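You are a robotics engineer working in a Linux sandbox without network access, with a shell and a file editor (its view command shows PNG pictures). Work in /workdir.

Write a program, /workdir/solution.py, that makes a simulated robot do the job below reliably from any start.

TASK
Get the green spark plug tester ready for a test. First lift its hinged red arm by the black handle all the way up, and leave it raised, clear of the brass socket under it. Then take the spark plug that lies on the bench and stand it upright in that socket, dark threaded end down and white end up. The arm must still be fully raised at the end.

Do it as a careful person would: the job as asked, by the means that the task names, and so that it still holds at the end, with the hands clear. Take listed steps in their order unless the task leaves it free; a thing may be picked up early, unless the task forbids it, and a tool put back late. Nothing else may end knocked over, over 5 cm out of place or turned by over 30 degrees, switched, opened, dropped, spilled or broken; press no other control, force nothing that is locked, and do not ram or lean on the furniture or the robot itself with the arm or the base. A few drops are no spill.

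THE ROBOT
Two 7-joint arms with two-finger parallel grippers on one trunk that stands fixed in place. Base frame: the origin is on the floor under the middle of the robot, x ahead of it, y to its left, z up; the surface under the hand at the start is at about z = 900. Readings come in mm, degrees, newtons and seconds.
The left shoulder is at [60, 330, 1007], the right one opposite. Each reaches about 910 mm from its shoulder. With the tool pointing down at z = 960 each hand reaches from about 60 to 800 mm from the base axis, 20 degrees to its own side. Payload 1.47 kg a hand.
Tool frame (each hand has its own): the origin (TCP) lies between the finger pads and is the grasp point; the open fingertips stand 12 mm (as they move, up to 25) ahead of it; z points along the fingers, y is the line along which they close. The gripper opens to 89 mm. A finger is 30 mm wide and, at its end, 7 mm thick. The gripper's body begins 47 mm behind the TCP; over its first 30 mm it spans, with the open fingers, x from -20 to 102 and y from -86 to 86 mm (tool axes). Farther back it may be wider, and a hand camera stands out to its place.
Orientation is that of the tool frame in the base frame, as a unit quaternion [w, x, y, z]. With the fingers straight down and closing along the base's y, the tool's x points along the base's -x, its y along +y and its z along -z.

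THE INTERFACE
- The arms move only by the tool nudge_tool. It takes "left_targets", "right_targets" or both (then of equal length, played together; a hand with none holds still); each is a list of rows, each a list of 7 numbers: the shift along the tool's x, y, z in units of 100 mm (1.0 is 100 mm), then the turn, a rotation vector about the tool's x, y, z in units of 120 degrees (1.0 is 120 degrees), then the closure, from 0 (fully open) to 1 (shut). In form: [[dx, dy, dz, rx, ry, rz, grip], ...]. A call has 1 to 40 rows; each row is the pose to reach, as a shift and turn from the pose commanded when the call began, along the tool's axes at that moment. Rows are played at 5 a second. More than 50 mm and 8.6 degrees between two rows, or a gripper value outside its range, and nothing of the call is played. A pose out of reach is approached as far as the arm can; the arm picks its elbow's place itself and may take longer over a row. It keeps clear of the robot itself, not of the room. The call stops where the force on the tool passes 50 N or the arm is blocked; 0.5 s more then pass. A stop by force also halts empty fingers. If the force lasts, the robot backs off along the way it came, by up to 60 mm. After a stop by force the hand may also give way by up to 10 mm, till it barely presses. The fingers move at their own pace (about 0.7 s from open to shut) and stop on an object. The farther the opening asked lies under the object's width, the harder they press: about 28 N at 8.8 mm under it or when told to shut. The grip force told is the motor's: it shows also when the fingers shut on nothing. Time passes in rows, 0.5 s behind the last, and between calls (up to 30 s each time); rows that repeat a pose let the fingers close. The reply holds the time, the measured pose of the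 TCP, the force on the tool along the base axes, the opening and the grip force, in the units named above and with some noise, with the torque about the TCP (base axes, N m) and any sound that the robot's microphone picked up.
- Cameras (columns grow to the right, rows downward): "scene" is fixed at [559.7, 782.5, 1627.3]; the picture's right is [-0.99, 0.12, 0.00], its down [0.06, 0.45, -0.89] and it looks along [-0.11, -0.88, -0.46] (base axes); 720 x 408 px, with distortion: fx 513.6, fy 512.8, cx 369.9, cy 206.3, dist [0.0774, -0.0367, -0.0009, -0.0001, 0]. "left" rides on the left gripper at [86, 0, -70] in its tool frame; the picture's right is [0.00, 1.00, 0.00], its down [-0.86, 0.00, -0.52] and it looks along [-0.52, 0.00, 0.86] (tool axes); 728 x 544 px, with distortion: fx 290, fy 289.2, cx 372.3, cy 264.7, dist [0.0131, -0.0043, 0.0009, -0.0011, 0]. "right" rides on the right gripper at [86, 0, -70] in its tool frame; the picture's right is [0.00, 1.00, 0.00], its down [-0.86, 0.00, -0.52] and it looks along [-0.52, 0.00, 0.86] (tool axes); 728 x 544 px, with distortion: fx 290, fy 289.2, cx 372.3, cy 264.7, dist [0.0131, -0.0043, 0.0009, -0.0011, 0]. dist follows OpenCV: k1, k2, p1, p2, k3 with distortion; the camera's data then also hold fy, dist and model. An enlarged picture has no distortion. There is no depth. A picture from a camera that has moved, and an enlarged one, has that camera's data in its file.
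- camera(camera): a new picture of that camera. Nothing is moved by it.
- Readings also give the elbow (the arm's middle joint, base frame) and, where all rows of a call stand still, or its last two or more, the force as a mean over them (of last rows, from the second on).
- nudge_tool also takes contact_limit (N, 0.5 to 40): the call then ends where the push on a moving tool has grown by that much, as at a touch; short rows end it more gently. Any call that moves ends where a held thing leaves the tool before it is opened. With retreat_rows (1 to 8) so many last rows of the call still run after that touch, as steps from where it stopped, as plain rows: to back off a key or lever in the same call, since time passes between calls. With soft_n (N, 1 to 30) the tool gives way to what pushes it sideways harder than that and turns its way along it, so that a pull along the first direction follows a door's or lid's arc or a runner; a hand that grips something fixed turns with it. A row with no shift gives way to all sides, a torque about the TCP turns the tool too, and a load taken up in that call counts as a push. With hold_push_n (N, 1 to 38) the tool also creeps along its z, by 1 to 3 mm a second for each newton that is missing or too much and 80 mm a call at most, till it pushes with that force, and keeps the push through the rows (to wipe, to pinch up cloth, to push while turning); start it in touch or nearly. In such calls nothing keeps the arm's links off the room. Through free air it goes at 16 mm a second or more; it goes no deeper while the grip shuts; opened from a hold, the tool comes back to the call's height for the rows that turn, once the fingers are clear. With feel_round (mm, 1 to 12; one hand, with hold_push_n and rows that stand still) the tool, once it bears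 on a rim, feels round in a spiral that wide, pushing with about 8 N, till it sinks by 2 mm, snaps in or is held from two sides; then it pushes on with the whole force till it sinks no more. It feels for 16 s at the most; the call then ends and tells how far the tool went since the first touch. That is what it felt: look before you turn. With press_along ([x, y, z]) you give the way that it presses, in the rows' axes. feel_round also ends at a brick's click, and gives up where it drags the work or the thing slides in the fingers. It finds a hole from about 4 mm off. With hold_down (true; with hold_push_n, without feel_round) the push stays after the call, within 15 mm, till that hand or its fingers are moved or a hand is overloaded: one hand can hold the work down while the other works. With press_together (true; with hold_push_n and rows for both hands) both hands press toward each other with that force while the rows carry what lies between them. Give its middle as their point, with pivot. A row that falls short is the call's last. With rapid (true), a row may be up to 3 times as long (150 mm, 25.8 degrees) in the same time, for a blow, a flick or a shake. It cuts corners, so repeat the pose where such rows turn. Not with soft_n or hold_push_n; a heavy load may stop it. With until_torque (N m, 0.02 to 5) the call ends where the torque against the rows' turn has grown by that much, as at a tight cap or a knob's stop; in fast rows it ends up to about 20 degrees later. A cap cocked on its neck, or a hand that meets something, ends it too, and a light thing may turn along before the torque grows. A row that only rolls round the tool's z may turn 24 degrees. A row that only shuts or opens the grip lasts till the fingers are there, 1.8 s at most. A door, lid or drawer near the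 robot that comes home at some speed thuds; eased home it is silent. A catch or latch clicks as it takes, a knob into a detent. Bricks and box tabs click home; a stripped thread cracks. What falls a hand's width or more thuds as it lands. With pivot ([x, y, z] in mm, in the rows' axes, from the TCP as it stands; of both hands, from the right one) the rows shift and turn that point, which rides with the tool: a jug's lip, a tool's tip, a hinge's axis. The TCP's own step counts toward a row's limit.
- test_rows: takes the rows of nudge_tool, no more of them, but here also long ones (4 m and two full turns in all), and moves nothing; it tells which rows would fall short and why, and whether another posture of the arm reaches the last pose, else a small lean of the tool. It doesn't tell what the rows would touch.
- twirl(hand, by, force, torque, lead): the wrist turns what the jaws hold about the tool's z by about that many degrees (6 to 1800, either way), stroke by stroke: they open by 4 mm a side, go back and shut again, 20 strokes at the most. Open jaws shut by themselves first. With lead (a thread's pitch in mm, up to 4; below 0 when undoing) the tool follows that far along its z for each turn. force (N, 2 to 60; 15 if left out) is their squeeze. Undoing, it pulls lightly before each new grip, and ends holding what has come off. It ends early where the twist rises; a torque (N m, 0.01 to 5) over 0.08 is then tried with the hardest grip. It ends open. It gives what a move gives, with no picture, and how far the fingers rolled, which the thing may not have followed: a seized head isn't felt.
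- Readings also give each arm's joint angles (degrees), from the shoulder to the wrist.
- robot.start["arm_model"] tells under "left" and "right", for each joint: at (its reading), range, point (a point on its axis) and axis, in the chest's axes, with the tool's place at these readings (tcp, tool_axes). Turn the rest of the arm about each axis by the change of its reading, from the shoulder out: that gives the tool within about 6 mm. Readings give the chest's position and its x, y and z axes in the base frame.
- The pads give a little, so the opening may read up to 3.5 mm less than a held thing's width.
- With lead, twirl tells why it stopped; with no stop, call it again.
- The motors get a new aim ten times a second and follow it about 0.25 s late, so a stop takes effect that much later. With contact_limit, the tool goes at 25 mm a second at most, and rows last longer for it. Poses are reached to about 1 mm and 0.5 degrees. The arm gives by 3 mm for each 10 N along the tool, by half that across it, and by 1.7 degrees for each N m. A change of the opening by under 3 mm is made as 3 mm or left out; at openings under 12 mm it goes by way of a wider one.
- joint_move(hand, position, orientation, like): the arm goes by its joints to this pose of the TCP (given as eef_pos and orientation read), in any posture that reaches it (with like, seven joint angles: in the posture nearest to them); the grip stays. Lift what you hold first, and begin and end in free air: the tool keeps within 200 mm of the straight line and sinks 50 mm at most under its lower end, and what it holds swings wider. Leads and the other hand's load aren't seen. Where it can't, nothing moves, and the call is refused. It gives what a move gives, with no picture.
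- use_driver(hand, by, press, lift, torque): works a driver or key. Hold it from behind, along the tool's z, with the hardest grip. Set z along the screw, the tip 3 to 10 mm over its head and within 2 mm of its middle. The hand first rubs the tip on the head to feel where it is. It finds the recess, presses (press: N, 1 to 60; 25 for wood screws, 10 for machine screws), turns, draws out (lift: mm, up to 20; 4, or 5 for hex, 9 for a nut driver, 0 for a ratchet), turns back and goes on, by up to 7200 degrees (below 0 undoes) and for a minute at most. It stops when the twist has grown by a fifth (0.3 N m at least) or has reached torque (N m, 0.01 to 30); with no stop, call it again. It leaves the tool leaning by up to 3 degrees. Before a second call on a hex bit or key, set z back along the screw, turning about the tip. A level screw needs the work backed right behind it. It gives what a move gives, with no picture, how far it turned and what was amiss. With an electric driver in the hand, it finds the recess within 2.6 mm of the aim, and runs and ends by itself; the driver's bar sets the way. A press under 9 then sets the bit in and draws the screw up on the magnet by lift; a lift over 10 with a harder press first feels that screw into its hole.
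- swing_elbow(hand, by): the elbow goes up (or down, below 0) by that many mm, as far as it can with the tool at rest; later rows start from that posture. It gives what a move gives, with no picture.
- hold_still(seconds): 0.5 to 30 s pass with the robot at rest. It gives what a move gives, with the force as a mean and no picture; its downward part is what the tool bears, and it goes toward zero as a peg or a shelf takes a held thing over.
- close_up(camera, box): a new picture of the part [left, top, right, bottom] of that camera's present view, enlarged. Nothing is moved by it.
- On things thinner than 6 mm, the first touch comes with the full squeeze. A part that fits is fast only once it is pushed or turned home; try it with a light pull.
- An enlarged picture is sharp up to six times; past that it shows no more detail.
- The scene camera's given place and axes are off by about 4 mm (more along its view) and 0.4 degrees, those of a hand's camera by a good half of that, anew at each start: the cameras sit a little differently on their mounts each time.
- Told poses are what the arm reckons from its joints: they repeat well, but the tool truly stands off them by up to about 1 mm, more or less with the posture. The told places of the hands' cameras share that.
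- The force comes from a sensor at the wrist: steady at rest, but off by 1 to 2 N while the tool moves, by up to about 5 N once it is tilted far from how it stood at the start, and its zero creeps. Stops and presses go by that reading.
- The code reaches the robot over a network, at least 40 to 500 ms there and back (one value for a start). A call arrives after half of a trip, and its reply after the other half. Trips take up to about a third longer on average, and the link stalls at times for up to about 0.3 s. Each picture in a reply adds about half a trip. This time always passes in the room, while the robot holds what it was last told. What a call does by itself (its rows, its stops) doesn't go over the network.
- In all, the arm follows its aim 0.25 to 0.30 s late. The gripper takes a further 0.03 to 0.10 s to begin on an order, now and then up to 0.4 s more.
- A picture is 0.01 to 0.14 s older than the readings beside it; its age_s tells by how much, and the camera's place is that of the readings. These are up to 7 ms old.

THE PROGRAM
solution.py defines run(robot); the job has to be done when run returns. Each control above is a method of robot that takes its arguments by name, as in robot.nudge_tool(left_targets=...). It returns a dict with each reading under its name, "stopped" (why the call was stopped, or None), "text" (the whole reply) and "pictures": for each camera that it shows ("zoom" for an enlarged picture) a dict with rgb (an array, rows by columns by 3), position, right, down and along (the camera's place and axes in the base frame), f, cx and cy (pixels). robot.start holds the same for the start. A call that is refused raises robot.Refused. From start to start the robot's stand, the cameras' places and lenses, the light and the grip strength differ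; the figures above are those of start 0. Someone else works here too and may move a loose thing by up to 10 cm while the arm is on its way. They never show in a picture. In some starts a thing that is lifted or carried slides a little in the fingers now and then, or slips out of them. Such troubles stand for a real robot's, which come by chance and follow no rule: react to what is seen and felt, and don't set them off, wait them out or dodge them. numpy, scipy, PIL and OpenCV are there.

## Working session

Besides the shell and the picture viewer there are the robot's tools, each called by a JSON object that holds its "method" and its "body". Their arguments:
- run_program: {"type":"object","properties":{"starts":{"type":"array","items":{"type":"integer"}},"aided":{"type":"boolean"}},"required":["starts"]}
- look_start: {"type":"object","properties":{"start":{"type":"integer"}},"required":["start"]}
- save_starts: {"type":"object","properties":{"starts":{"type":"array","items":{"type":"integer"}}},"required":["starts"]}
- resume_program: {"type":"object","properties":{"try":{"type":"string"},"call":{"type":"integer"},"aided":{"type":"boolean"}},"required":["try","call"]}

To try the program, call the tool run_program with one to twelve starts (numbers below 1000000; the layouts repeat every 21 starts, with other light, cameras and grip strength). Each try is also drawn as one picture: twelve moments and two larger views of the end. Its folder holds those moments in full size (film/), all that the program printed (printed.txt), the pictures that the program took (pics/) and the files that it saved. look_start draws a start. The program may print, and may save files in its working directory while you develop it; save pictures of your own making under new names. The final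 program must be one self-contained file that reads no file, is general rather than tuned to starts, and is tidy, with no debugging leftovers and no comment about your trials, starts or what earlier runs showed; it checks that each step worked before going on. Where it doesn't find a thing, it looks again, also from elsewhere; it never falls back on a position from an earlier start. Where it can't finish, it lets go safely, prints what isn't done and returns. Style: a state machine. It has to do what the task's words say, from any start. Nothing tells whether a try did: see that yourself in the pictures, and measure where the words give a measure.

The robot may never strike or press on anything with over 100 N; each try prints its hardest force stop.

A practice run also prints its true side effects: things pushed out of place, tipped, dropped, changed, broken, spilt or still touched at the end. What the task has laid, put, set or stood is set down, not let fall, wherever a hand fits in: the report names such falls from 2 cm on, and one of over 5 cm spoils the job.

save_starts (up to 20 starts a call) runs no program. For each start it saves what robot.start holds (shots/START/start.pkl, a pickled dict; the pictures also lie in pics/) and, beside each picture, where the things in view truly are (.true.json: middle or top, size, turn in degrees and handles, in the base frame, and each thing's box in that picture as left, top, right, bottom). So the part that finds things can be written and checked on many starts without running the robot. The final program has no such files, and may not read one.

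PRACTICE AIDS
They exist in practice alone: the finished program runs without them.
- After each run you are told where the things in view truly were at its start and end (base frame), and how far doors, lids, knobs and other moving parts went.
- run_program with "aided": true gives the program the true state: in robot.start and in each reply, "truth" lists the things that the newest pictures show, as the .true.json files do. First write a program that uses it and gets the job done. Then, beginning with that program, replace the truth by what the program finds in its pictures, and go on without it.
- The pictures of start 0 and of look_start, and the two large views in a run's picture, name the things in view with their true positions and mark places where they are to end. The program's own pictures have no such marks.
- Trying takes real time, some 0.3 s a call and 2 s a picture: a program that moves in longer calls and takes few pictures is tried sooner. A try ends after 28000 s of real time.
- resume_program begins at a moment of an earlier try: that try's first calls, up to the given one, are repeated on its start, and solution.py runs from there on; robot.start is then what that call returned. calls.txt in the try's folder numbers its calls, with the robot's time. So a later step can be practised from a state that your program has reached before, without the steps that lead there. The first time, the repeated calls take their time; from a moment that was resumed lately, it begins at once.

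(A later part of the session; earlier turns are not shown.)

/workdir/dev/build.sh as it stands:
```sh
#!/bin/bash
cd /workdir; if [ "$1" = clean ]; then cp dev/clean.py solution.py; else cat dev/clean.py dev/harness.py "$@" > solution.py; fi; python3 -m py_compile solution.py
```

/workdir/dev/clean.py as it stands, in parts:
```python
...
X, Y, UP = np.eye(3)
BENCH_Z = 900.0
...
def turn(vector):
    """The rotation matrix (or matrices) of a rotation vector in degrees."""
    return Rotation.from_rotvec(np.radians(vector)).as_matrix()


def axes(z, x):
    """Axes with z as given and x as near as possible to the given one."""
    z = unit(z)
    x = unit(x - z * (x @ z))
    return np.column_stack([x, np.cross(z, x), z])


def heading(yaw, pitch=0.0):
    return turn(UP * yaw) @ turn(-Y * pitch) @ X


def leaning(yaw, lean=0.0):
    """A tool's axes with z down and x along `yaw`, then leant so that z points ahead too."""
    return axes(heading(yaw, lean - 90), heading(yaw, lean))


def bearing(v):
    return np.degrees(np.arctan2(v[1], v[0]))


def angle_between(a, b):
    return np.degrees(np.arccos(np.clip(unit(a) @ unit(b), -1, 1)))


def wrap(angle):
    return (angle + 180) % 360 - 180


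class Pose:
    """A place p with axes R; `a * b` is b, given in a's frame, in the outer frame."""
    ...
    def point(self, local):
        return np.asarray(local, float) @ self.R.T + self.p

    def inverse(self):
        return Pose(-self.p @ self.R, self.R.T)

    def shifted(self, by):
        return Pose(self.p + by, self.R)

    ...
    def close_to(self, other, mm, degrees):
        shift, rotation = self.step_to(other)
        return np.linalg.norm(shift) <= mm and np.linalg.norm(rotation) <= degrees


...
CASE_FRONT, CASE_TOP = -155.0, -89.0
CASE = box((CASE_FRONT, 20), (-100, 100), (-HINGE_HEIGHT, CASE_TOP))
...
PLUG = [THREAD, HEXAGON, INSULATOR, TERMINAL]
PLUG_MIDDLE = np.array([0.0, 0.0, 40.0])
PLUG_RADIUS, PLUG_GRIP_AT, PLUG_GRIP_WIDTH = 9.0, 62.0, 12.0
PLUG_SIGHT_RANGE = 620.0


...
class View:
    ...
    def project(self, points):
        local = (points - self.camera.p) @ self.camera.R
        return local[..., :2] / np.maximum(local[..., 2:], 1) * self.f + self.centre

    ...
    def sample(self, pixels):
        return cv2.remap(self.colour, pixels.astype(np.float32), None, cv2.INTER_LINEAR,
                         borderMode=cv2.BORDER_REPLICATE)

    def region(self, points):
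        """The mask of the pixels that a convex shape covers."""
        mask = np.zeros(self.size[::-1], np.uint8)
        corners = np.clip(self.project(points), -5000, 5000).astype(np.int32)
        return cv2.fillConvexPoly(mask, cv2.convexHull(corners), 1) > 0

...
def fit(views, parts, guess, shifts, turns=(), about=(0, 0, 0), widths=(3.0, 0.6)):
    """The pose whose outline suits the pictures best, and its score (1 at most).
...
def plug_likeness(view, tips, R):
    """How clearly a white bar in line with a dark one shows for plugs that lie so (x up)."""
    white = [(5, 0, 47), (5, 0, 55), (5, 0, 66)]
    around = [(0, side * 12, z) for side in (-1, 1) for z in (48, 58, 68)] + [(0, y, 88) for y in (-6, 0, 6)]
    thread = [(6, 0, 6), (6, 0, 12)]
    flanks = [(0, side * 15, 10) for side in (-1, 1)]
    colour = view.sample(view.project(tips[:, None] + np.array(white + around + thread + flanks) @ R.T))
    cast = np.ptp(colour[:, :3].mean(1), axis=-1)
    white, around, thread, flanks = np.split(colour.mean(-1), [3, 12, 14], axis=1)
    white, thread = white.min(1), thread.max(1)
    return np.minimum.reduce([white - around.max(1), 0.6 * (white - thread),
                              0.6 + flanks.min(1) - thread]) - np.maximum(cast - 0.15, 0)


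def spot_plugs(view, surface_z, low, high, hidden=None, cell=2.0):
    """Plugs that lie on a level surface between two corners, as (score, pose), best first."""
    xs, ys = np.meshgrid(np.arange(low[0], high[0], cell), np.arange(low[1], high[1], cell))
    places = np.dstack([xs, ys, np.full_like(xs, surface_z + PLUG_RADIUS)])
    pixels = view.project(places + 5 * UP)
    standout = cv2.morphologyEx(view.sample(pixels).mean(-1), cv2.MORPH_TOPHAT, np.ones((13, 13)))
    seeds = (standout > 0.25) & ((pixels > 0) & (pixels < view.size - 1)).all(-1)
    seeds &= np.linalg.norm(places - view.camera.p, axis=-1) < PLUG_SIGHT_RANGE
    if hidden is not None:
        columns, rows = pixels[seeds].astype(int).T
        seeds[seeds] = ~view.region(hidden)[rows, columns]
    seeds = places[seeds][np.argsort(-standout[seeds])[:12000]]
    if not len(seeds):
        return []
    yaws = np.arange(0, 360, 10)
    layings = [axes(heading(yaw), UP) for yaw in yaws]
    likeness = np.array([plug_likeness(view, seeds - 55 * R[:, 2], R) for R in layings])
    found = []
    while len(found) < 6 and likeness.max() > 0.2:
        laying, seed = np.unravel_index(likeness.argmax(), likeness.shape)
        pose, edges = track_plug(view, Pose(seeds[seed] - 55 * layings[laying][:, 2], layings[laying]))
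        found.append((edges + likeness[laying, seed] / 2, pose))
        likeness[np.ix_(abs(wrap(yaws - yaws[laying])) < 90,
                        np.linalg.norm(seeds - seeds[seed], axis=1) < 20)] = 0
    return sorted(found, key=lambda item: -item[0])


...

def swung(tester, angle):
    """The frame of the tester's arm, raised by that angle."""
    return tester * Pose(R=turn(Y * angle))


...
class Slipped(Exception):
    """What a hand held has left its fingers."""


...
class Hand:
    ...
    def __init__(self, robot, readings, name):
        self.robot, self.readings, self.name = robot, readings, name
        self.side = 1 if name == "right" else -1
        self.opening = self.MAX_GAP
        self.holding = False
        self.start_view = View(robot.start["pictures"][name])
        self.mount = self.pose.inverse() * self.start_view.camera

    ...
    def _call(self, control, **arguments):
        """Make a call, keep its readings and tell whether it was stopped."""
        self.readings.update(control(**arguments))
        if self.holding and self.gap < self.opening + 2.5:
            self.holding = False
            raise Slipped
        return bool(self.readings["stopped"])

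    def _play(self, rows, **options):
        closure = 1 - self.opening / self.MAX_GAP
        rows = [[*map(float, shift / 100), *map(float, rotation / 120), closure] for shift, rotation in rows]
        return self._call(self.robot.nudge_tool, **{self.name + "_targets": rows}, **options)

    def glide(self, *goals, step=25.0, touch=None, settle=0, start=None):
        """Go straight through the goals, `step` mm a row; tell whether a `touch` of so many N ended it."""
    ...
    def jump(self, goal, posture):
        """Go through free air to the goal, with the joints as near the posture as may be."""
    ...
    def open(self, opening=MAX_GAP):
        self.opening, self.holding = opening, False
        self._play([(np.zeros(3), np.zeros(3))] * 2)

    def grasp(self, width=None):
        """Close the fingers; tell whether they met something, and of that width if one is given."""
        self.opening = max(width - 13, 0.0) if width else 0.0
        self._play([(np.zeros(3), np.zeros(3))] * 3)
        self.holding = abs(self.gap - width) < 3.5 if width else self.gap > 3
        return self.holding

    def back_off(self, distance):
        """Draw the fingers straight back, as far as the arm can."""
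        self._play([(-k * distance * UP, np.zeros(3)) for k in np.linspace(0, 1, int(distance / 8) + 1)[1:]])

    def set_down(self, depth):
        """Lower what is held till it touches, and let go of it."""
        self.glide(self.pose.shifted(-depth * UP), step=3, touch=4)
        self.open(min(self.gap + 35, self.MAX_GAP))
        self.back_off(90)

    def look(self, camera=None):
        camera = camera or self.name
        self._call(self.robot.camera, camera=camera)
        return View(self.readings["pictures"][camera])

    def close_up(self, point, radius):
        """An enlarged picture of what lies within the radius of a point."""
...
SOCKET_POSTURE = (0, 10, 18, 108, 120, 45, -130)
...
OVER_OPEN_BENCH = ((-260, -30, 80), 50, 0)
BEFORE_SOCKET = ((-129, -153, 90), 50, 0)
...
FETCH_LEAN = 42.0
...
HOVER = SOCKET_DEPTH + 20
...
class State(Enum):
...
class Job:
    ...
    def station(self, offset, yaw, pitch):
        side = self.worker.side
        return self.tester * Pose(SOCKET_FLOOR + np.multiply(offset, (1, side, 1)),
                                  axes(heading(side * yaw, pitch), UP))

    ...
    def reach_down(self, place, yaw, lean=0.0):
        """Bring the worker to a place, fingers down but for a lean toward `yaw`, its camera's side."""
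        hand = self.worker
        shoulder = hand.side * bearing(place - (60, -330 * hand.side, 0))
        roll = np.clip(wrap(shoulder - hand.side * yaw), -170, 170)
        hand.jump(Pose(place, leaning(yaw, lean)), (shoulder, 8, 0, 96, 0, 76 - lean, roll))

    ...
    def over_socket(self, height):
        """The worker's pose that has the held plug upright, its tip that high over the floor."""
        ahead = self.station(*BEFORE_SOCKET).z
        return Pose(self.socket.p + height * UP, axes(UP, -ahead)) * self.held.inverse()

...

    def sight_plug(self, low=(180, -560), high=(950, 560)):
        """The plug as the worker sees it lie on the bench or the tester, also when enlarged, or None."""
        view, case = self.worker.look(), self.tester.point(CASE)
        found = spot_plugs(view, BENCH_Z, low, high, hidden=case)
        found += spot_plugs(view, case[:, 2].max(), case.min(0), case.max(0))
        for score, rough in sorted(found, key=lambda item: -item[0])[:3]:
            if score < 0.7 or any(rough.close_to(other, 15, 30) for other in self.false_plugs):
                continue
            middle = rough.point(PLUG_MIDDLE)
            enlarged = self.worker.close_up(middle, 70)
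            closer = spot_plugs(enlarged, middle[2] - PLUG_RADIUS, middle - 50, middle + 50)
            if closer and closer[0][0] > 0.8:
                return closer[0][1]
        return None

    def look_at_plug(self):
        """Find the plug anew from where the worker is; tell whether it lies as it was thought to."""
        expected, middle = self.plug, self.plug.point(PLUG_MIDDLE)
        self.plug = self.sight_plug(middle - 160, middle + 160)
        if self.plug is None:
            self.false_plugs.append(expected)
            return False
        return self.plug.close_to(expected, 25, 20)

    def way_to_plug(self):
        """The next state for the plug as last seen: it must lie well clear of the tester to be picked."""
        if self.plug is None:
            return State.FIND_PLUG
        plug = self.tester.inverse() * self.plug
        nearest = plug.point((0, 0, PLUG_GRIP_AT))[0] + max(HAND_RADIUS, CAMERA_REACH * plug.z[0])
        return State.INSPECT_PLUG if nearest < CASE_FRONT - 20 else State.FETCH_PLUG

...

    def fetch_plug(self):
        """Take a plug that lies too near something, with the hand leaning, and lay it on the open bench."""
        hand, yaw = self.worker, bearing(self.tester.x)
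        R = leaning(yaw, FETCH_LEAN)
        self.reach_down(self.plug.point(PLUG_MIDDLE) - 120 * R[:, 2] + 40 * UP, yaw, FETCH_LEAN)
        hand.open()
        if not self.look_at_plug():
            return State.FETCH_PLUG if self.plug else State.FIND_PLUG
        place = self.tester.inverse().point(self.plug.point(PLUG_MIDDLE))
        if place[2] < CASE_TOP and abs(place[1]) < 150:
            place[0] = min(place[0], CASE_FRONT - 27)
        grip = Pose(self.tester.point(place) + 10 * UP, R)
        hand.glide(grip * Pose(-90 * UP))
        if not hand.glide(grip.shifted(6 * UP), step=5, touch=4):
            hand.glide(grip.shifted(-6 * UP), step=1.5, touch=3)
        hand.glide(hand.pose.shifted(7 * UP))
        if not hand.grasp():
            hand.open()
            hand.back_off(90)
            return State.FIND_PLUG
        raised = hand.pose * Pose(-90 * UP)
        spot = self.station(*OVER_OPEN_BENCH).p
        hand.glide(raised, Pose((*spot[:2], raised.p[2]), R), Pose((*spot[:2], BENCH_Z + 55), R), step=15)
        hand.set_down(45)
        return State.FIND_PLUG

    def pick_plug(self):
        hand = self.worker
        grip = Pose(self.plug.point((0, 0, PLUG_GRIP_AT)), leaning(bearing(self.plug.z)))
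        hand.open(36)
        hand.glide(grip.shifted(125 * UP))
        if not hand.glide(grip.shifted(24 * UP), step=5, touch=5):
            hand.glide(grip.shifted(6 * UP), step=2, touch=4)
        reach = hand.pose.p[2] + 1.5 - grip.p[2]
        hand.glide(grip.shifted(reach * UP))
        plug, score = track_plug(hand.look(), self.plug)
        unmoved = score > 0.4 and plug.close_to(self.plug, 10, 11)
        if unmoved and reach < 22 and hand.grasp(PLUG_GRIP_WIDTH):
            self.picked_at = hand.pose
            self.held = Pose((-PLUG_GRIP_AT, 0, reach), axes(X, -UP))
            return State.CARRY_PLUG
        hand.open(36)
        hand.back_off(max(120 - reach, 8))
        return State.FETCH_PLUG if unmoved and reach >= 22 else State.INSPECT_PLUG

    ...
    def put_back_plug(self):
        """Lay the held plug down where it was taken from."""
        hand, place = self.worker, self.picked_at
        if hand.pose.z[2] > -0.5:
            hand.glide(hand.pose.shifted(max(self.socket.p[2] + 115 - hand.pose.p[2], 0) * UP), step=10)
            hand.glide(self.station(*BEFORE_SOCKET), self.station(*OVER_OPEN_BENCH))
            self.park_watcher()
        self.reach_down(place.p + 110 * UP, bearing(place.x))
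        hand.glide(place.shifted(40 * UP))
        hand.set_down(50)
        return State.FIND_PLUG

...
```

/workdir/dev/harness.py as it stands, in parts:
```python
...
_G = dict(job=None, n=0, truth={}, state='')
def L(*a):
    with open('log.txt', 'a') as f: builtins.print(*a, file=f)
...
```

```bash
cd /workdir; awk '/STRESS/{f=1} f' runs/016_start0/log.txt | cut -c1-170 | head -32; for r in runs/015_start3 runs/015_start5; do grep -B4 -A2 RECOVER $r/log.txt | cut -c1-210; done; ls runs/016_start0/v0*.pkl runs/016_start0/v1[0-3]*
```

```text
STRESS 2.5777198577420193
  74.6   rows r [350.0, 60.2, 1026.6] F [0.1, 0.0, -0.8] gap 12.0 [43, 2, 11, 105, 0, 74, -36]  plug [350.0, 39.0, 1009.0] -1.0 90 arm 95.0 
  78.3   jump r [457.2, -32.7, 1098.9] F [-0.6, -0.4, 0.0] gap 12.0 [0, -30, 29, 151, 146, 46, -140]  plug [468.0, -20.0, 1079.0] 20.0 0 arm 95.0 
  81.4   rows l [601.4, 94.4, 1129.0] F [-0.5, 0.3, 1.2] gap 88.7 [-16, -11, 34, 126, 131, 31, -132]  plug [468.0, -20.0, 1079.0] 20.0 0 arm 95.0 
  85.2   rows r [684.2, -38.7, 1137.5] F [-0.6, -0.7, 0.1] gap 12.0 [-3, 12, 23, 106, 125, 39, -137]  plug [695.0, -26.0, 1117.0] 20.0 0 arm 95.0 
  86.5   rows r [684.0, -38.7, 1137.2] F [-0.6, -0.5, 0.6] gap 30.4 [-3, 12, 23, 106, 125, 39, -137]  plug [695.0, -26.0, 1060.0] 19.0 0 arm 95.0 
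  87.9   rows r [684.0, -38.7, 1137.2] F [-0.7, -0.6, 0.6] gap 0.0 [-3, 12, 23, 106, 125, 39, -137]  plug [695.0, -26.0, 1060.0] 19.0 0 arm 95.0 
RECOVER
  90.1   rows r [645.4, -85.5, 1136.9] F [-0.5, -0.5, 0.5] gap 0.0 [-7, 2, 20, 119, 123, 46, -134]  plug [695.0, -26.0, 1060.0] 19.0 0 arm 95.0 
CHECK_PLUG
  91.2   rows r [620.9, -115.8, 1119.8] F [-0.9, -0.7, 0.7] gap 0.0 [-9, -3, 18, 127, 123, 52, -136]  plug [695.0, -26.0, 1060.0] 19.0 0 arm 95.0 
  93.0   rows r [620.7, -116.1, 1119.6] F [-0.5, -0.7, 0.5] gap 88.7 [-9, -3, 18, 127, 123, 52, -136]  plug [695.0, -26.0, 1060.0] 19.0 0 arm 95.0 
  93.8   rows l [602.1, 94.7, 1129.7] F [-0.5, -0.1, 0.8] gap 88.7 [-16, -11, 34, 126, 131, 31, -132]  plug [695.0, -26.0, 1060.0] 19.0 0 arm 95.0 
         pic v09 right  plug [695.0, -26.0, 1060.0] 19.0 0 arm 95.0
      fit 2 0.67 [ 717.2   -4.9 1022.1] d [ 0.3 -4.1  2.8] turn [0. 0. 0.]
      fit 2 0.37 [ 715.    -3.1 1011.3] d [ -2.1   1.8 -16.8] turn [0.5 0.6 0. ]
         pic v10 left  plug [695.0, -26.0, 1060.0] 19.0 0 arm 95.0
      fit 2 0.95 [ 720.     0.4 1018.1] d [ 3.2  1.2 -1.2] turn [0. 0. 0.]
      fit 2 0.22 [ 728.2   10.1 1030.9] d [8.1 9.8 6.8] turn [ 14.4 -12.2   0. ]
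FIND_PLUG
  96.2   jump l [465.3, 298.4, 1259.9] F [-0.5, -0.4, 1.3] gap 88.7 [-22, -45, 0, 144, 95, 62, -100]  plug [695.0, -26.0, 1060.0] 19.0 0 arm 95.0 
  99.5   jump r [370.3, -50.1, 1239.8] F [0.2, -0.1, -0.2] gap 88.7 [34, -2, 7, 73, 0, 109, -138]  plug [695.0, -26.0, 1060.0] 19.0 0 arm 95.0 
         pic v11 right  plug [695.0, -26.0, 1060.0] 19.0 0 arm 95.0
      spot 0.64 [640.6 266.1 909. ] -104 | 0.61 [531.4 226.7 909. ] 176 | 0.59 [512.2 226.6 909. ] 9
      spot 0.80 [ 768.8  -13.9 1028.3] -12 | 0.76 [ 778.6  -19.9 1028.3] 167 | 0.55 [ 801.4  -17.1 1028.3] 172
         pic v12 right  plug [695.0, -26.0, 1060.0] 19.0 0 arm 95.0
      spot 0.75 [ 781.5  -15.9 1028.3] -172 | 0.59 [ 770.9  -19.5 1028.3] 8 | 0.47 [ 750.   -20.1 1028.3] 8
         pic v13 right  plug [695.0, -26.0, 1060.0] 19.0 0 arm 95.0
      spot 0.62 [ 776.8  -14.6 1028.3] -162 | 0.59 [ 771.1  -19.7 1028.3] 8 | 0.45 [ 810.2  -18.7 1028.3] 172
 107.2   jump r [590.3, -40.2, 1169.6] F [-0.3, 0.4, 0.7] gap 88.7 [-6, -4, 39, 107, -39, 39, 57]  plug [695.0, -26.0, 1060.0] 19.0 0 arm 95.0 
         pic v14 right  plug [695.0, -26.0, 1060.0] 19.0 0 arm 95.0
      spot 0.62 [ 672.4 -302.8  909. ] 88 | 0.59 [455.  320.7 909. ] -86 | 0.57 [419.5 180.9 909. ] 75
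 123.3   rows r [349.5, -5.9, 925.2] F [-0.1, 0.1, 0.6] gap 11.6 [49, -4, -1, 129, 0, 55, -95]  plug [366.0, -18.0, 909.0] 52.0 90 arm -0.0 
STRESS [ 461.1 -152.1    0. ] 37.81479859614842
 125.3   rows r [349.4, -6.0, 1025.9] F [0.0, 0.0, -0.1] gap 11.6 [49, -9, 0, 117, 0, 72, -95]  plug [366.0, -19.0, 1010.0] 52.0 90 arm -0.0 
 127.2   jump r [409.4, -54.0, 1010.1] F [2.0, -2.2, 1.2] gap 0.0 [41, -6, -2, 117, 0, 69, -62]  plug [430.0, -125.0, 909.0] 2.0 90 arm -0.0 stopped (right hand): the held thing left the tool; the commanded pos
RECOVER
 129.6   rows r [406.9, -51.4, 1069.5] F [-0.3, -0.2, 0.5] gap 0.0 [41, -7, -2, 108, 0, 79, -62]  plug [430.0, -125.0, 909.0] 2.0 90 arm -0.0 
FIND_PLUG
--
      fit 4 0.68 [427.6 -82.7 909. ] d [ 0.1 -0.5  0. ] turn [0.4 0.  0. ]
 160.2   rows r [429.4, -144.1, 925.4] F [-0.4, -0.3, 0.5] gap 11.6 [28, -8, -2, 133, 0, 55, 115]  plug [429.0, -125.0, 909.0] 1.0 90 arm -0.0 
STRESS [309.5 122.6   0. ] 100.89616827961993
 162.0   rows r [429.0, -144.5, 1009.9] F [-0.3, -0.3, 0.8] gap 0.0 [28, -12, -1, 123, 0, 69, 115]  plug [430.0, -156.0, 909.0] 2.0 90 arm -0.0 stopped in row 6 (right hand): the held thing left the tool; the c
RECOVER
 164.5   rows r [429.2, -144.9, 1069.8] F [-0.5, -0.3, 0.8] gap 0.0 [27, -13, -1, 114, 0, 79, 115]  plug [430.0, -156.0, 909.0] 2.0 90 arm -0.0 
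FIND_PLUG
STRESS [ 321.6 -136.3    0. ] -160.73844323814305
 101.4   rows r [446.0, -18.0, 1025.5] F [-0.1, -0.2, -0.6] gap 5.5 [32, 4, 7, 103, -1, 73, -67]  plug [446.0, -20.0, 965.0] 89.0 7 arm -0.0 
 103.9   jump r [300.3, -143.5, 987.2] F [-1.9, -0.3, 5.7] gap 5.5 [63, -37, -21, 144, -13, 71, -149]  plug [317.0, -138.0, 937.0] 170.0 35 arm -0.0 
 106.0   rows r [300.8, -143.5, 946.5] F [-0.1, -0.1, -0.3] gap 0.0 [62, -34, -22, 149, -14, 64, -149]  plug [329.0, -134.0, 909.0] 109.0 90 arm -0.0 stopped in row 9 (right hand): the held thing left the tool;
RECOVER
 108.1   rows r [300.2, -143.1, 1006.9] F [0.0, -0.1, -0.4] gap 0.0 [63, -37, -20, 141, -12, 75, -149]  plug [329.0, -134.0, 909.0] 109.0 90 arm -0.0 
FIND_PLUG
runs/016_start0/v01_measure_arm.pkl
runs/016_start0/v02_measure_arm.pkl
runs/016_start0/v03_check_arm.pkl
runs/016_start0/v04_find_plug.pkl
runs/016_start0/v05_find_plug.pkl
runs/016_start0/v06_inspect_plug.pkl
runs/016_start0/v07_inspect_plug.pkl
runs/016_start0/v08_pick_plug.pkl
runs/016_start0/v09_check_plug.pkl
runs/016_start0/v100_find_plug.pkl
runs/016_start0/v101_find_plug.pkl
runs/016_start0/v102_find_plug.pkl
runs/016_start0/v103_find_plug.pkl
runs/016_start0/v104_find_plug.pkl
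runs/016_start0/v105_find_plug.pkl
runs/016_start0/v106_find_plug.pkl
runs/016_start0/v107_find_plug.pkl
runs/016_start0/v108_find_plug.pkl
runs/016_start0/v109_find_plug.pkl
runs/016_start0/v10_check_plug.pkl
runs/016_start0/v110_find_plug.pkl
runs/016_start0/v111_find_plug.pkl
runs/016_start0/v112_find_plug.pkl
runs/016_start0/v113_find_plug.pkl
runs/016_start0/v114_check_plug.pkl
runs/016_start0/v115_check_plug.pkl
runs/016_start0/v116_find_plug.pkl
runs/016_start0/v117_find_plug.pkl
runs/016_start0/v118_find_plug.pkl
runs/016_start0/v119_find_plug.pkl
runs/016_start0/v11_find_plug.pkl
runs/016_start0/v120_find_plug.pkl
runs/016_start0/v121_find_plug.pkl
runs/016_start0/v122_find_plug.pkl
runs/016_start0/v123_find_plug.pkl
runs/016_start0/v124_inspect_plug.pkl
runs/016_start0/v12_find_plug.pkl
runs/016_start0/v13_find_plug.pkl
```

```bash
cd /workdir; cp dev/clean.py dev/clean_v2.py; python3 - <<'E'
s=open('dev/clean.py').read()
def rep(a,b):
    global s
    assert s.count(a)==1,(s.count(a),a)
    s=s.replace(a,b)
# --- standing plugs in the detector
rep('''    """How clearly a white bar in line with a dark one shows for plugs that lie so (x up)."""''',
    '''    """How clearly a white bar in line with a dark one shows for such plugs (x toward the camera)."""''')
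a=s.index("def spot_plugs("); b=s.index("def swung(")
s=s[:a]+'''def spot_plugs(view, low, high, upright=False, hidden=None):
    """Plugs on a level surface between two corners, as (score, pose), best first."""
    yaws = np.arange(0, 360, 10)
    postures = [axes(UP, heading(yaw)) if upright else axes(heading(yaw), UP) for yaw in yaws]
    xs, ys = np.meshgrid(np.arange(low[0], high[0], 2.0), np.arange(low[1], high[1], 2.0))
    places = np.dstack([xs, ys, np.full_like(xs, low[2] + (WHITE_AT if upright else PLUG_RADIUS))])
    pixels = view.project(places + 5 * UP)
    standout = cv2.morphologyEx(view.sample(pixels).mean(-1), cv2.MORPH_TOPHAT, np.ones((13, 13)))
    seeds = (standout > 0.25) & ((pixels > 0) & (pixels < view.size - 1)).all(-1)
    seeds &= np.linalg.norm(places - view.camera.p, axis=-1) < PLUG_SIGHT_RANGE
    if hidden is not None:
        columns, rows = pixels[seeds].astype(int).T
        seeds[seeds] = ~view.region(hidden)[rows, columns]
    seeds = places[seeds][np.argsort(-standout[seeds])[:12000]]
    if not len(seeds):
        return []
    likeness = np.array([plug_likeness(view, seeds - WHITE_AT * R[:, 2], R) for R in postures])
    found = []
    while len(found) < 5 and likeness.max() > 0.2:
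        posture, seed = np.unravel_index(likeness.argmax(), likeness.shape)
        pose, edges = track_plug(view, Pose(seeds[seed], postures[posture]) * Pose(-WHITE_AT * UP))
        found.append((edges + likeness[posture, seed] / 2, pose))
        likeness[np.ix_(upright | (abs(wrap(yaws - yaws[posture])) < 90),
                        np.linalg.norm(seeds - seeds[seed], axis=1) < 20)] = 0
    return sorted(found, key=lambda item: -item[0])


def track_plug(view, guess):
    """The pose and score of a plug that rests on a level surface near the guess."""
    shifts = [5 * guess.y, 9 * np.cross(guess.y, UP)]
    return fit([view], PLUG, guess, shifts, [10 * UP], PLUG_MIDDLE, (2.5, 1.2))


def is_upright(plug):
    return plug.z[2] > 0.5


def agree(a, b, mm, degrees):
    """Whether two poses of the plug are alike, however it is rolled."""
    return np.linalg.norm(a.point(PLUG_MIDDLE) - b.point(PLUG_MIDDLE)) < mm and angle_between(a.z, b.z) < degrees


'''+s[b:]
rep("PLUG_SIGHT_RANGE = 620.0\n","WHITE_AT, PLUG_SIGHT_RANGE = 55.0, 620.0\n")
a=s.index("    def sight_plug(self"); b=s.index("    def look_at_plug(self")
s=s[:a]+'''    def sight_plug(self, low=(180, -560), high=(950, 560)):
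        """The plug as the worker sees it on the bench or the tester, also when enlarged, or None."""
        view, case, found = self.worker.look(), self.tester.point(CASE), []
        for upright in (False, True) if self.picked_at else (False,):
            found += spot_plugs(view, (*low[:2], BENCH_Z), high, upright, hidden=case)
            found += spot_plugs(view, (*case.min(0)[:2], case[:, 2].max()), case.max(0), upright)
        for score, rough in sorted(found, key=lambda item: -item[0])[:3]:
            if score < 0.7 or any(agree(rough, other, 15, 30) for other in self.false_plugs):
                continue
            middle, upright = rough.point(PLUG_MIDDLE), is_upright(rough)
            below = middle - UP * (PLUG_MIDDLE[2] if upright else PLUG_RADIUS)
            closer = spot_plugs(self.worker.close_up(middle, 70), below - (50, 50, 0), below + 50, upright)
            if closer and closer[0][0] > 0.8:
                return closer[0][1]
        return None

'''+s[b:]
rep("return self.plug.close_to(expected, 25, 20)","return agree(self.plug, expected, 25, 20)")
rep("plug.close_to(self.plug, 10, 11)","agree(plug, self.plug, 8, 11)")
rep('''        return State.INSPECT_PLUG if nearest < CASE_FRONT - 20 else State.FETCH_PLUG''',
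    '''        return State.FETCH_PLUG if nearest > CASE_FRONT - 20 or is_upright(plug) else State.INSPECT_PLUG''')
a=s.index("    def fetch_plug(self"); b=s.index("    def pick_plug(self")
s=s[:a]+'''    def fetch_plug(self):
        """Take an ill-placed plug with the hand leaning, and lay it on the open bench."""
        hand, yaw = self.worker, bearing(self.tester.x)
        R = leaning(yaw, FETCH_LEAN)
        self.reach_down(self.plug.point(PLUG_MIDDLE) - 120 * R[:, 2] + 40 * UP, yaw, FETCH_LEAN)
        hand.open()
        if not self.look_at_plug():
            return State.FETCH_PLUG if self.plug else State.FIND_PLUG
        upright = is_upright(self.plug)
        place = self.tester.inverse().point(self.plug.point(PLUG_GRIP_AT * UP if upright else PLUG_MIDDLE))
        if place[2] < CASE_TOP and abs(place[1]) < 150:
            place[0] = min(place[0], CASE_FRONT - 27)
        grip = Pose(self.tester.point(place) + 10 * UP, R)
        hand.glide(grip * Pose(-90 * UP))
        if not hand.glide(grip.shifted(6 * UP), step=5, touch=4):
            hand.glide(grip.shifted(-6 * UP), step=1.5, touch=3)
        hand.glide(hand.pose.shifted(7 * UP))
        if not hand.grasp() or hand.glide(hand.pose.shifted(40 * UP), step=4, touch=8):
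            hand.open()
            hand.back_off(90)
            return State.FIND_PLUG
        raised = hand.pose * Pose(-50 * UP)
        x, y, _ = self.station(*OVER_OPEN_BENCH).p
        lowered = Pose((x, y, BENCH_Z + 75), leaning(yaw) if upright else R)
        hand.glide(raised, Pose((x, y, raised.p[2]), R), lowered, step=15)
        hand.set_down(65)
        return State.FIND_PLUG

'''+s[b:]
# --- a plug that slides to its terminal counts as slipped
rep('''        self.holding = False
        self.start_view''','''        self.holding = False
        self.least_gap = 0.0    # under this gap, what is held has slipped
        self.start_view''')
rep('''        if self.holding and self.gap < self.opening + 2.5:
            self.holding = False
            raise Slipped''','''        if self.holding and self.gap < self.least_gap:
            self.least_gap = self.opening + 2.5
            self.holding = self.gap > self.least_gap
            raise Slipped''')
rep('''        self.holding = abs(self.gap - width) < 3.5 if width else self.gap > 3
''','''        self.least_gap, most_gap = (width - 3.5, width + 3.5) if width else (2.5, self.MAX_GAP)
        self.holding = self.least_gap < self.gap < most_gap
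''')
rep('''    """What a hand held has left its fingers."""''','''    """What a hand held has left its fingers, or is about to."""''')
rep('''        hand.glide(place.shifted(40 * UP))
        hand.set_down(50)
''','''        hand.set_down(118)
''')
open('dev/clean.py','w').write(s)
E
cat > dev/drop2.py <<'E'

# Practice only: leave the plug at awkward places, then let the program go on by itself.
def hook(job):
    key = int(round(job.robot.start['right_eef_pos'][0] * 10 + job.robot.start['pictures']['scene']['f'] * 10))
    rng = np.random.default_rng(key + SEED)
    todo = [CASES[i] for i in rng.permutation(len(CASES))[:COUNT]]
    carry0 = job.carry_plug
    def carry():
        if not todo: return carry0()
        kind, dx, dy, h = todo.pop(0); hand = job.worker; L('STRESS', kind, dx, dy, h); _G['seq'].append(f'[{kind},{dx},{dy},{h}]')
        job.visits.clear()
        hand.glide(hand.pose.shifted(100 * UP), step=20)
        if kind == 'dangle':
            hand.opening = 12.5; hand.holding = False
            hand._play([(np.zeros(3), np.zeros(3))]); hand.opening = 0; hand._play([(np.zeros(3), np.zeros(3))] * 3)
            hand.holding = hand.gap > 2.5; hand.least_gap = 2.5
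            raise Slipped
        while hand.wrist_roll > 20:
            hand.glide(hand.pose * Pose(R=turn(-60 * hand.side * UP)))
        hand.jump(job.station(*OVER_OPEN_BENCH), SOCKET_POSTURE)
        goal = job.over_socket(HOVER).shifted((dx, dy, 0))
        if kind == 'lie':
            goal = goal * Pose(R=turn(UP * 70))
            hand.glide(job.station(*BEFORE_SOCKET)); hand.glide(goal.shifted(25 * UP))
            hand.glide(goal.shifted(-h * UP), step=4, touch=4)
        else:
            hand.glide(goal)
            hand.glide(goal.shifted(-h * UP), step=4, touch=4)
        hand.open(40); hand.back_off(50); hand.glide(hand.pose.shifted(max(1130 - hand.pose.p[2], 0) * UP)); hand.open(0)
        raise Slipped
    job.carry_plug = carry
SEED = 0
COUNT = 2
CASES = [('stand', -30, -30, 60), ('stand', -45, -60, 60), ('stand', -200, -30, 150), ('stand', -140, -90, 150), ('lie', -40, -45, 30), ('lie', -20, -60, 30), ('dangle', 0, 0, 0)]
E
dev/build.sh dev/drop2.py
```

```text
(no output)
```

{"method": "run_program", "body": {"starts": [0,1,2,4,8], "aided": true}}

```text
start 0: the program ran to its end; ended at 224 s after 116 calls; force stops 0; side effects: none; picture: runs/017_start0/film.png
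truly, at the start (base frame, mm): plug lead arm middle [742.0, 0.0, 1108.0], turned to -0.0 degrees (shut 0.0, open 95.0); spark plug middle [350.0, 40.0, 909.0], turned 0.0 degrees; plug tester socket top [720.0, 0.0, 1020.0], turned -90.0 degrees
truly, at the end (base frame, mm): plug lead arm middle [815.0, 0.0, 1177.0], turned to 95.0 degrees (shut 0.0, open 95.0); spark plug middle [720.0, 1.0, 1060.0], turned -39.0 degrees; plug tester socket top [720.0, 0.0, 1020.0], turned -90.0 degrees; spark test button middle [647.0, -70.0, 945.0], slid to -0.0 (shut 0.0, open 5.0); tail bulb middle [550.0, -200.0, 925.0], turned 0.0 degrees; plug blast button middle [647.0, 70.0, 945.0], slid to -0.0 (shut 0.0, open 5.0); bulb tester dial middle [656.0, -310.0, 955.0], turned to 0.0 degrees (shut 0.0, open 120.0); bolt middle [516.0, -241.0, 906.0], turned -16.0 degrees; amber bulb middle [550.0, -310.0, 925.0], turned 0.0 degrees; bulb test button middle [657.0, -410.0, 945.0], slid to -0.0 (shut 0.0, open 5.0); bolt middle [537.0, -379.0, 906.0], turned -40.0 degrees; spanner middle [973.0, -150.0, 1207.0], turned 180.0 degrees; steel parts tray middle [550.0, 320.0, 910.0], turned -90.0 degrees; spanner middle [973.0, -293.0, 1207.0], turned 180.0 degrees; tank sealer tin middle [823.0, 316.0, 1500.0], turned -83.0 degrees; gummed carburettor middle [540.0, -500.0, 941.0], turned 90.0 degrees
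truly, parts that move: plug lead arm turns from 0 (shut) to 95 (open) degrees: -0 at the start, -0 to 95 on the way, 95 at the end; plug blast button slides from 0 (shut) to 5 (open) mm: -0 at the start, -0 to -0 on the way, -0 at the end; spark test button slides from 0 (shut) to 5 (open) mm: -0 at the start, -0 to -0 on the way, -0 at the end; bulb tester dial turns from 0 (shut) to 120 (open) degrees: 0 at the start, 0 to 0 on the way, 0 at the end; bulb test button slides from 0 (shut) to 5 (open) mm: -0 at the start, -0 to -0 on the way, -0 at the end
CARRY_PLUG: slipped 
CARRY_PLUG: slipped 
Done: the arm is fully raised and the spark plug stands in the socket.
find_tester measure_arm grip_handle raise_arm check_arm find inspect pick [dangle,0,0,0] recover find inspect pick [stand,-200,-30,150] recover find fetch find inspect pick carry align seat check check_arm 224

start 1: the program ran to its end; ended at 230 s after 120 calls; force stops 0; side effects: none; picture: runs/017_start1/film.png
truly, at the start (base frame, mm): plug lead arm middle [792.0, 0.0, 1108.0], turned to -0.0 degrees (shut 0.0, open 95.0); spark plug middle [400.0, 40.0, 909.0], turned 0.0 degrees; plug tester socket top [770.0, 0.0, 1020.0], turned -90.0 degrees
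truly, at the end (base frame, mm): plug lead arm middle [865.0, 0.0, 1177.0], turned to 95.0 degrees (shut 0.0, open 95.0); spark plug middle [769.0, 1.0, 1060.0], turned -100.0 degrees; plug tester socket top [770.0, 0.0, 1020.0], turned -90.0 degrees; spark test button middle [697.0, -70.0, 945.0], slid to -0.0 (shut 0.0, open 5.0); tail bulb middle [600.0, -200.0, 925.0], turned 0.0 degrees; bulb tester dial middle [706.0, -310.0, 955.0], turned to 0.0 degrees (shut 0.0, open 120.0); plug blast button middle [697.0, 70.0, 945.0], slid to -0.0 (shut 0.0, open 5.0); bolt middle [566.0, -241.0, 906.0], turned -16.0 degrees; amber bulb middle [600.0, -310.0, 925.0], turned 0.0 degrees; bulb test button middle [707.0, -410.0, 945.0], slid to -0.0 (shut 0.0, open 5.0); bolt middle [587.0, -379.0, 906.0], turned -40.0 degrees; spanner middle [1023.0, -150.0, 1207.0], turned 180.0 degrees; steel parts tray middle [600.0, 320.0, 910.0], turned -90.0 degrees; spanner middle [1023.0, -293.0, 1207.0], turned 180.0 degrees; tank sealer tin middle [873.0, 316.0, 1500.0], turned -83.0 degrees; gummed carburettor middle [590.0, -500.0, 941.0], turned 90.0 degrees
truly, parts that move: plug lead arm turns from 0 (shut) to 95 (open) degrees: -0 at the start, -0 to 95 on the way, 95 at the end; plug blast button slides from 0 (shut) to 5 (open) mm: -0 at the start, -0 to -0 on the way, -0 at the end; spark test button slides from 0 (shut) to 5 (open) mm: -0 at the start, -0 to -0 on the way, -0 at the end; bulb tester dial turns from 0 (shut) to 120 (open) degrees: 0 at the start, 0 to 0 on the way, 0 at the end; bulb test button slides from 0 (shut) to 5 (open) mm: -0 at the start, -0 to -0 on the way, -0 at the end
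CARRY_PLUG: slipped 
CARRY_PLUG: slipped 
CARRY_PLUG: slipped 
Done: the arm is fully raised and the spark plug stands in the socket.
find_tester measure_arm grip_handle raise_arm check_arm find inspect pick [lie,-20,-60,30] recover find inspect pick [stand,-200,-30,150] recover find inspect pick inspect inspect pick carry recover find inspect pick carry align seat check check_arm 230

start 2: the program ran to its end; ended at 249 s after 121 calls; force stops 0; side effects: none; picture: runs/017_start2/film.png
truly, at the start (base frame, mm): plug lead arm middle [792.0, -50.0, 1108.0], turned to -0.0 degrees (shut 0.0, open 95.0); spark plug middle [400.0, -10.0, 909.0], turned 0.0 degrees; plug tester socket top [770.0, -50.0, 1020.0], turned -90.0 degrees; ball bearing middle [369.0, 507.0, 907.0], turned 147.0 degrees; gearwheel middle [459.0, 506.0, 914.0], turned 107.0 degrees; steel parts tray middle [600.0, 270.0, 910.0], turned -90.0 degrees; carburettor middle [583.0, 531.0, 941.0], turned -91.0 degrees
truly, at the end (base frame, mm): plug lead arm middle [865.0, -50.0, 1177.0], turned to 95.0 degrees (shut 0.0, open 95.0); spark plug middle [771.0, -50.0, 1060.0], turned -41.0 degrees; plug tester socket top [770.0, -50.0, 1020.0], turned -90.0 degrees; spark test button middle [697.0, -120.0, 945.0], slid to -0.0 (shut 0.0, open 5.0); tail bulb middle [600.0, -250.0, 925.0], turned 0.0 degrees; bulb tester dial middle [706.0, -360.0, 955.0], turned to 0.0 degrees (shut 0.0, open 120.0); plug blast button middle [697.0, 20.0, 945.0], slid to -0.0 (shut 0.0, open 5.0); bolt middle [566.0, -291.0, 906.0], turned -16.0 degrees; spanner middle [1023.0, -200.0, 1207.0], turned 180.0 degrees; steel parts tray middle [600.0, 270.0, 910.0], turned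 -90.0 degrees; spanner middle [1023.0, -343.0, 1207.0], turned 180.0 degrees; tank sealer tin middle [873.0, 266.0, 1500.0], turned -83.0 degrees; carburettor middle [583.0, 531.0, 941.0], turned -91.0 degrees; gearwheel middle [459.0, 506.0, 914.0], turned 107.0 degrees
truly, parts that move: plug lead arm turns from 0 (shut) to 95 (open) degrees: -0 at the start, -0 to 95 on the way, 95 at the end; plug blast button slides from 0 (shut) to 5 (open) mm: -0 at the start, -0 to -0 on the way, -0 at the end; spark test button slides from 0 (shut) to 5 (open) mm: -0 at the start, -0 to -0 on the way, -0 at the end; bulb tester dial turns from 0 (shut) to 120 (open) degrees: 0 at the start, 0 to 0 on the way, 0 at the end; bulb test button slides from 0 (shut) to 5 (open) mm: -0 at the start, -0 to -0 on the way, -0 at the end
CARRY_PLUG: slipped 
CARRY_PLUG: slipped 
Done: the arm is fully raised and the spark plug stands in the socket.
find_tester measure_arm grip_handle raise_arm check_arm find inspect pick [lie,-40,-45,30] recover find fetch find inspect pick [lie,-20,-60,30] recover find inspect pick carry align seat check check_arm 249

start 4: the program ran to its end; ended at 300 s after 139 calls; force stops 0; side effects: none; picture: runs/017_start4/film.png
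truly, at the start (base frame, mm): plug lead arm middle [792.0, 0.0, 1108.0], turned to -0.0 degrees (shut 0.0, open 95.0); spark plug middle [400.0, 40.0, 909.0], turned 0.0 degrees; plug tester socket top [770.0, 0.0, 1020.0], turned -90.0 degrees
truly, at the end (base frame, mm): plug lead arm middle [865.0, 0.0, 1177.0], turned to 95.0 degrees (shut 0.0, open 95.0); spark plug middle [770.0, 1.0, 1060.0], turned 80.0 degrees; plug tester socket top [770.0, 0.0, 1020.0], turned -90.0 degrees; spark test button middle [697.0, -70.0, 945.0], slid to -0.0 (shut 0.0, open 5.0); tail bulb middle [600.0, -200.0, 925.0], turned 0.0 degrees; plug blast button middle [697.0, 70.0, 945.0], slid to -0.0 (shut 0.0, open 5.0); bulb tester dial middle [706.0, -310.0, 955.0], turned to 0.0 degrees (shut 0.0, open 120.0); bolt middle [566.0, -241.0, 906.0], turned -16.0 degrees; amber bulb middle [600.0, -310.0, 925.0], turned 0.0 degrees; bulb test button middle [707.0, -410.0, 945.0], slid to -0.0 (shut 0.0, open 5.0); bolt middle [587.0, -379.0, 906.0], turned -40.0 degrees; spanner middle [1023.0, -150.0, 1207.0], turned 180.0 degrees; steel parts tray middle [600.0, 320.0, 910.0], turned -90.0 degrees; spanner middle [1023.0, -293.0, 1207.0], turned 180.0 degrees; tank sealer tin middle [873.0, 316.0, 1500.0], turned -83.0 degrees; carburettor middle [583.0, 581.0, 941.0], turned -91.0 degrees
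truly, parts that move: plug lead arm turns from 0 (shut) to 95 (open) degrees: -0 at the start, -0 to 95 on the way, 95 at the end; plug blast button slides from 0 (shut) to 5 (open) mm: -0 at the start, -0 to -0 on the way, -0 at the end; spark test button slides from 0 (shut) to 5 (open) mm: -0 at the start, -0 to -0 on the way, -0 at the end; bulb tester dial turns from 0 (shut) to 120 (open) degrees: 0 at the start, 0 to 0 on the way, 0 at the end; bulb test button slides from 0 (shut) to 5 (open) mm: -0 at the start, -0 to -0 on the way, -0 at the end
CARRY_PLUG: slipped 
CARRY_PLUG: slipped 
Done: the arm is fully raised and the spark plug stands in the socket.
find_tester measure_arm grip_handle raise_arm check_arm find inspect pick [lie,-20,-60,30] recover find fetch find inspect pick [lie,-40,-45,30] recover find fetch find inspect pick carry align seat check check_arm 300

start 8: the program ran to its end; ended at 322 s after 138 calls; force stops 0; side effects: none; picture: runs/017_start8/film.png
truly, at the start (base frame, mm): plug lead arm middle [792.0, -50.0, 1108.0], turned to -0.0 degrees (shut 0.0, open 95.0); spark plug middle [400.0, -10.0, 909.0], turned 0.0 degrees; plug tester socket top [770.0, -50.0, 1020.0], turned -90.0 degrees
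truly, at the end (base frame, mm): plug lead arm middle [865.0, -50.0, 1177.0], turned to 95.0 degrees (shut 0.0, open 95.0); spark plug middle [770.0, -49.0, 1060.0], turned 20.0 degrees; plug tester socket top [770.0, -50.0, 1020.0], turned -90.0 degrees; spark test button middle [697.0, -120.0, 945.0], slid to -0.0 (shut 0.0, open 5.0); tail bulb middle [600.0, -250.0, 925.0], turned 0.0 degrees; plug blast button middle [697.0, 20.0, 945.0], slid to -0.0 (shut 0.0, open 5.0); bulb tester dial middle [706.0, -360.0, 955.0], turned to 0.0 degrees (shut 0.0, open 120.0); bolt middle [566.0, -291.0, 906.0], turned -16.0 degrees; amber bulb middle [600.0, -360.0, 925.0], turned 0.0 degrees; bulb test button middle [707.0, -460.0, 945.0], slid to -0.0 (shut 0.0, open 5.0); bolt middle [587.0, -429.0, 906.0], turned -40.0 degrees; spanner middle [1023.0, -200.0, 1207.0], turned 180.0 degrees; steel parts tray middle [600.0, 270.0, 910.0], turned -90.0 degrees; spanner middle [1023.0, -343.0, 1207.0], turned 180.0 degrees; carburettor middle [583.0, 531.0, 941.0], turned -91.0 degrees; tank sealer tin middle [873.0, 266.0, 1500.0], turned -83.0 degrees
truly, parts that move: plug lead arm turns from 0 (shut) to 95 (open) degrees: -0 at the start, -0 to 95 on the way, 95 at the end; plug blast button slides from 0 (shut) to 5 (open) mm: -0 at the start, -0 to -0 on the way, -0 at the end; spark test button slides from 0 (shut) to 5 (open) mm: -0 at the start, -0 to -0 on the way, -0 at the end; bulb tester dial turns from 0 (shut) to 120 (open) degrees: 0 at the start, 0 to 0 on the way, 0 at the end; bulb test button slides from 0 (shut) to 5 (open) mm: -0 at the start, -0 to -0 on the way, -0 at the end
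CARRY_PLUG: slipped 
CARRY_PLUG: slipped 
Done: the arm is fully raised and the spark plug stands in the socket.
find_tester measure_arm grip_handle raise_arm check_arm find inspect pick [stand,-30,-30,60] recover find fetch find inspect pick [stand,-200,-30,150] recover find fetch find inspect pick carry align seat check check_arm 322
```

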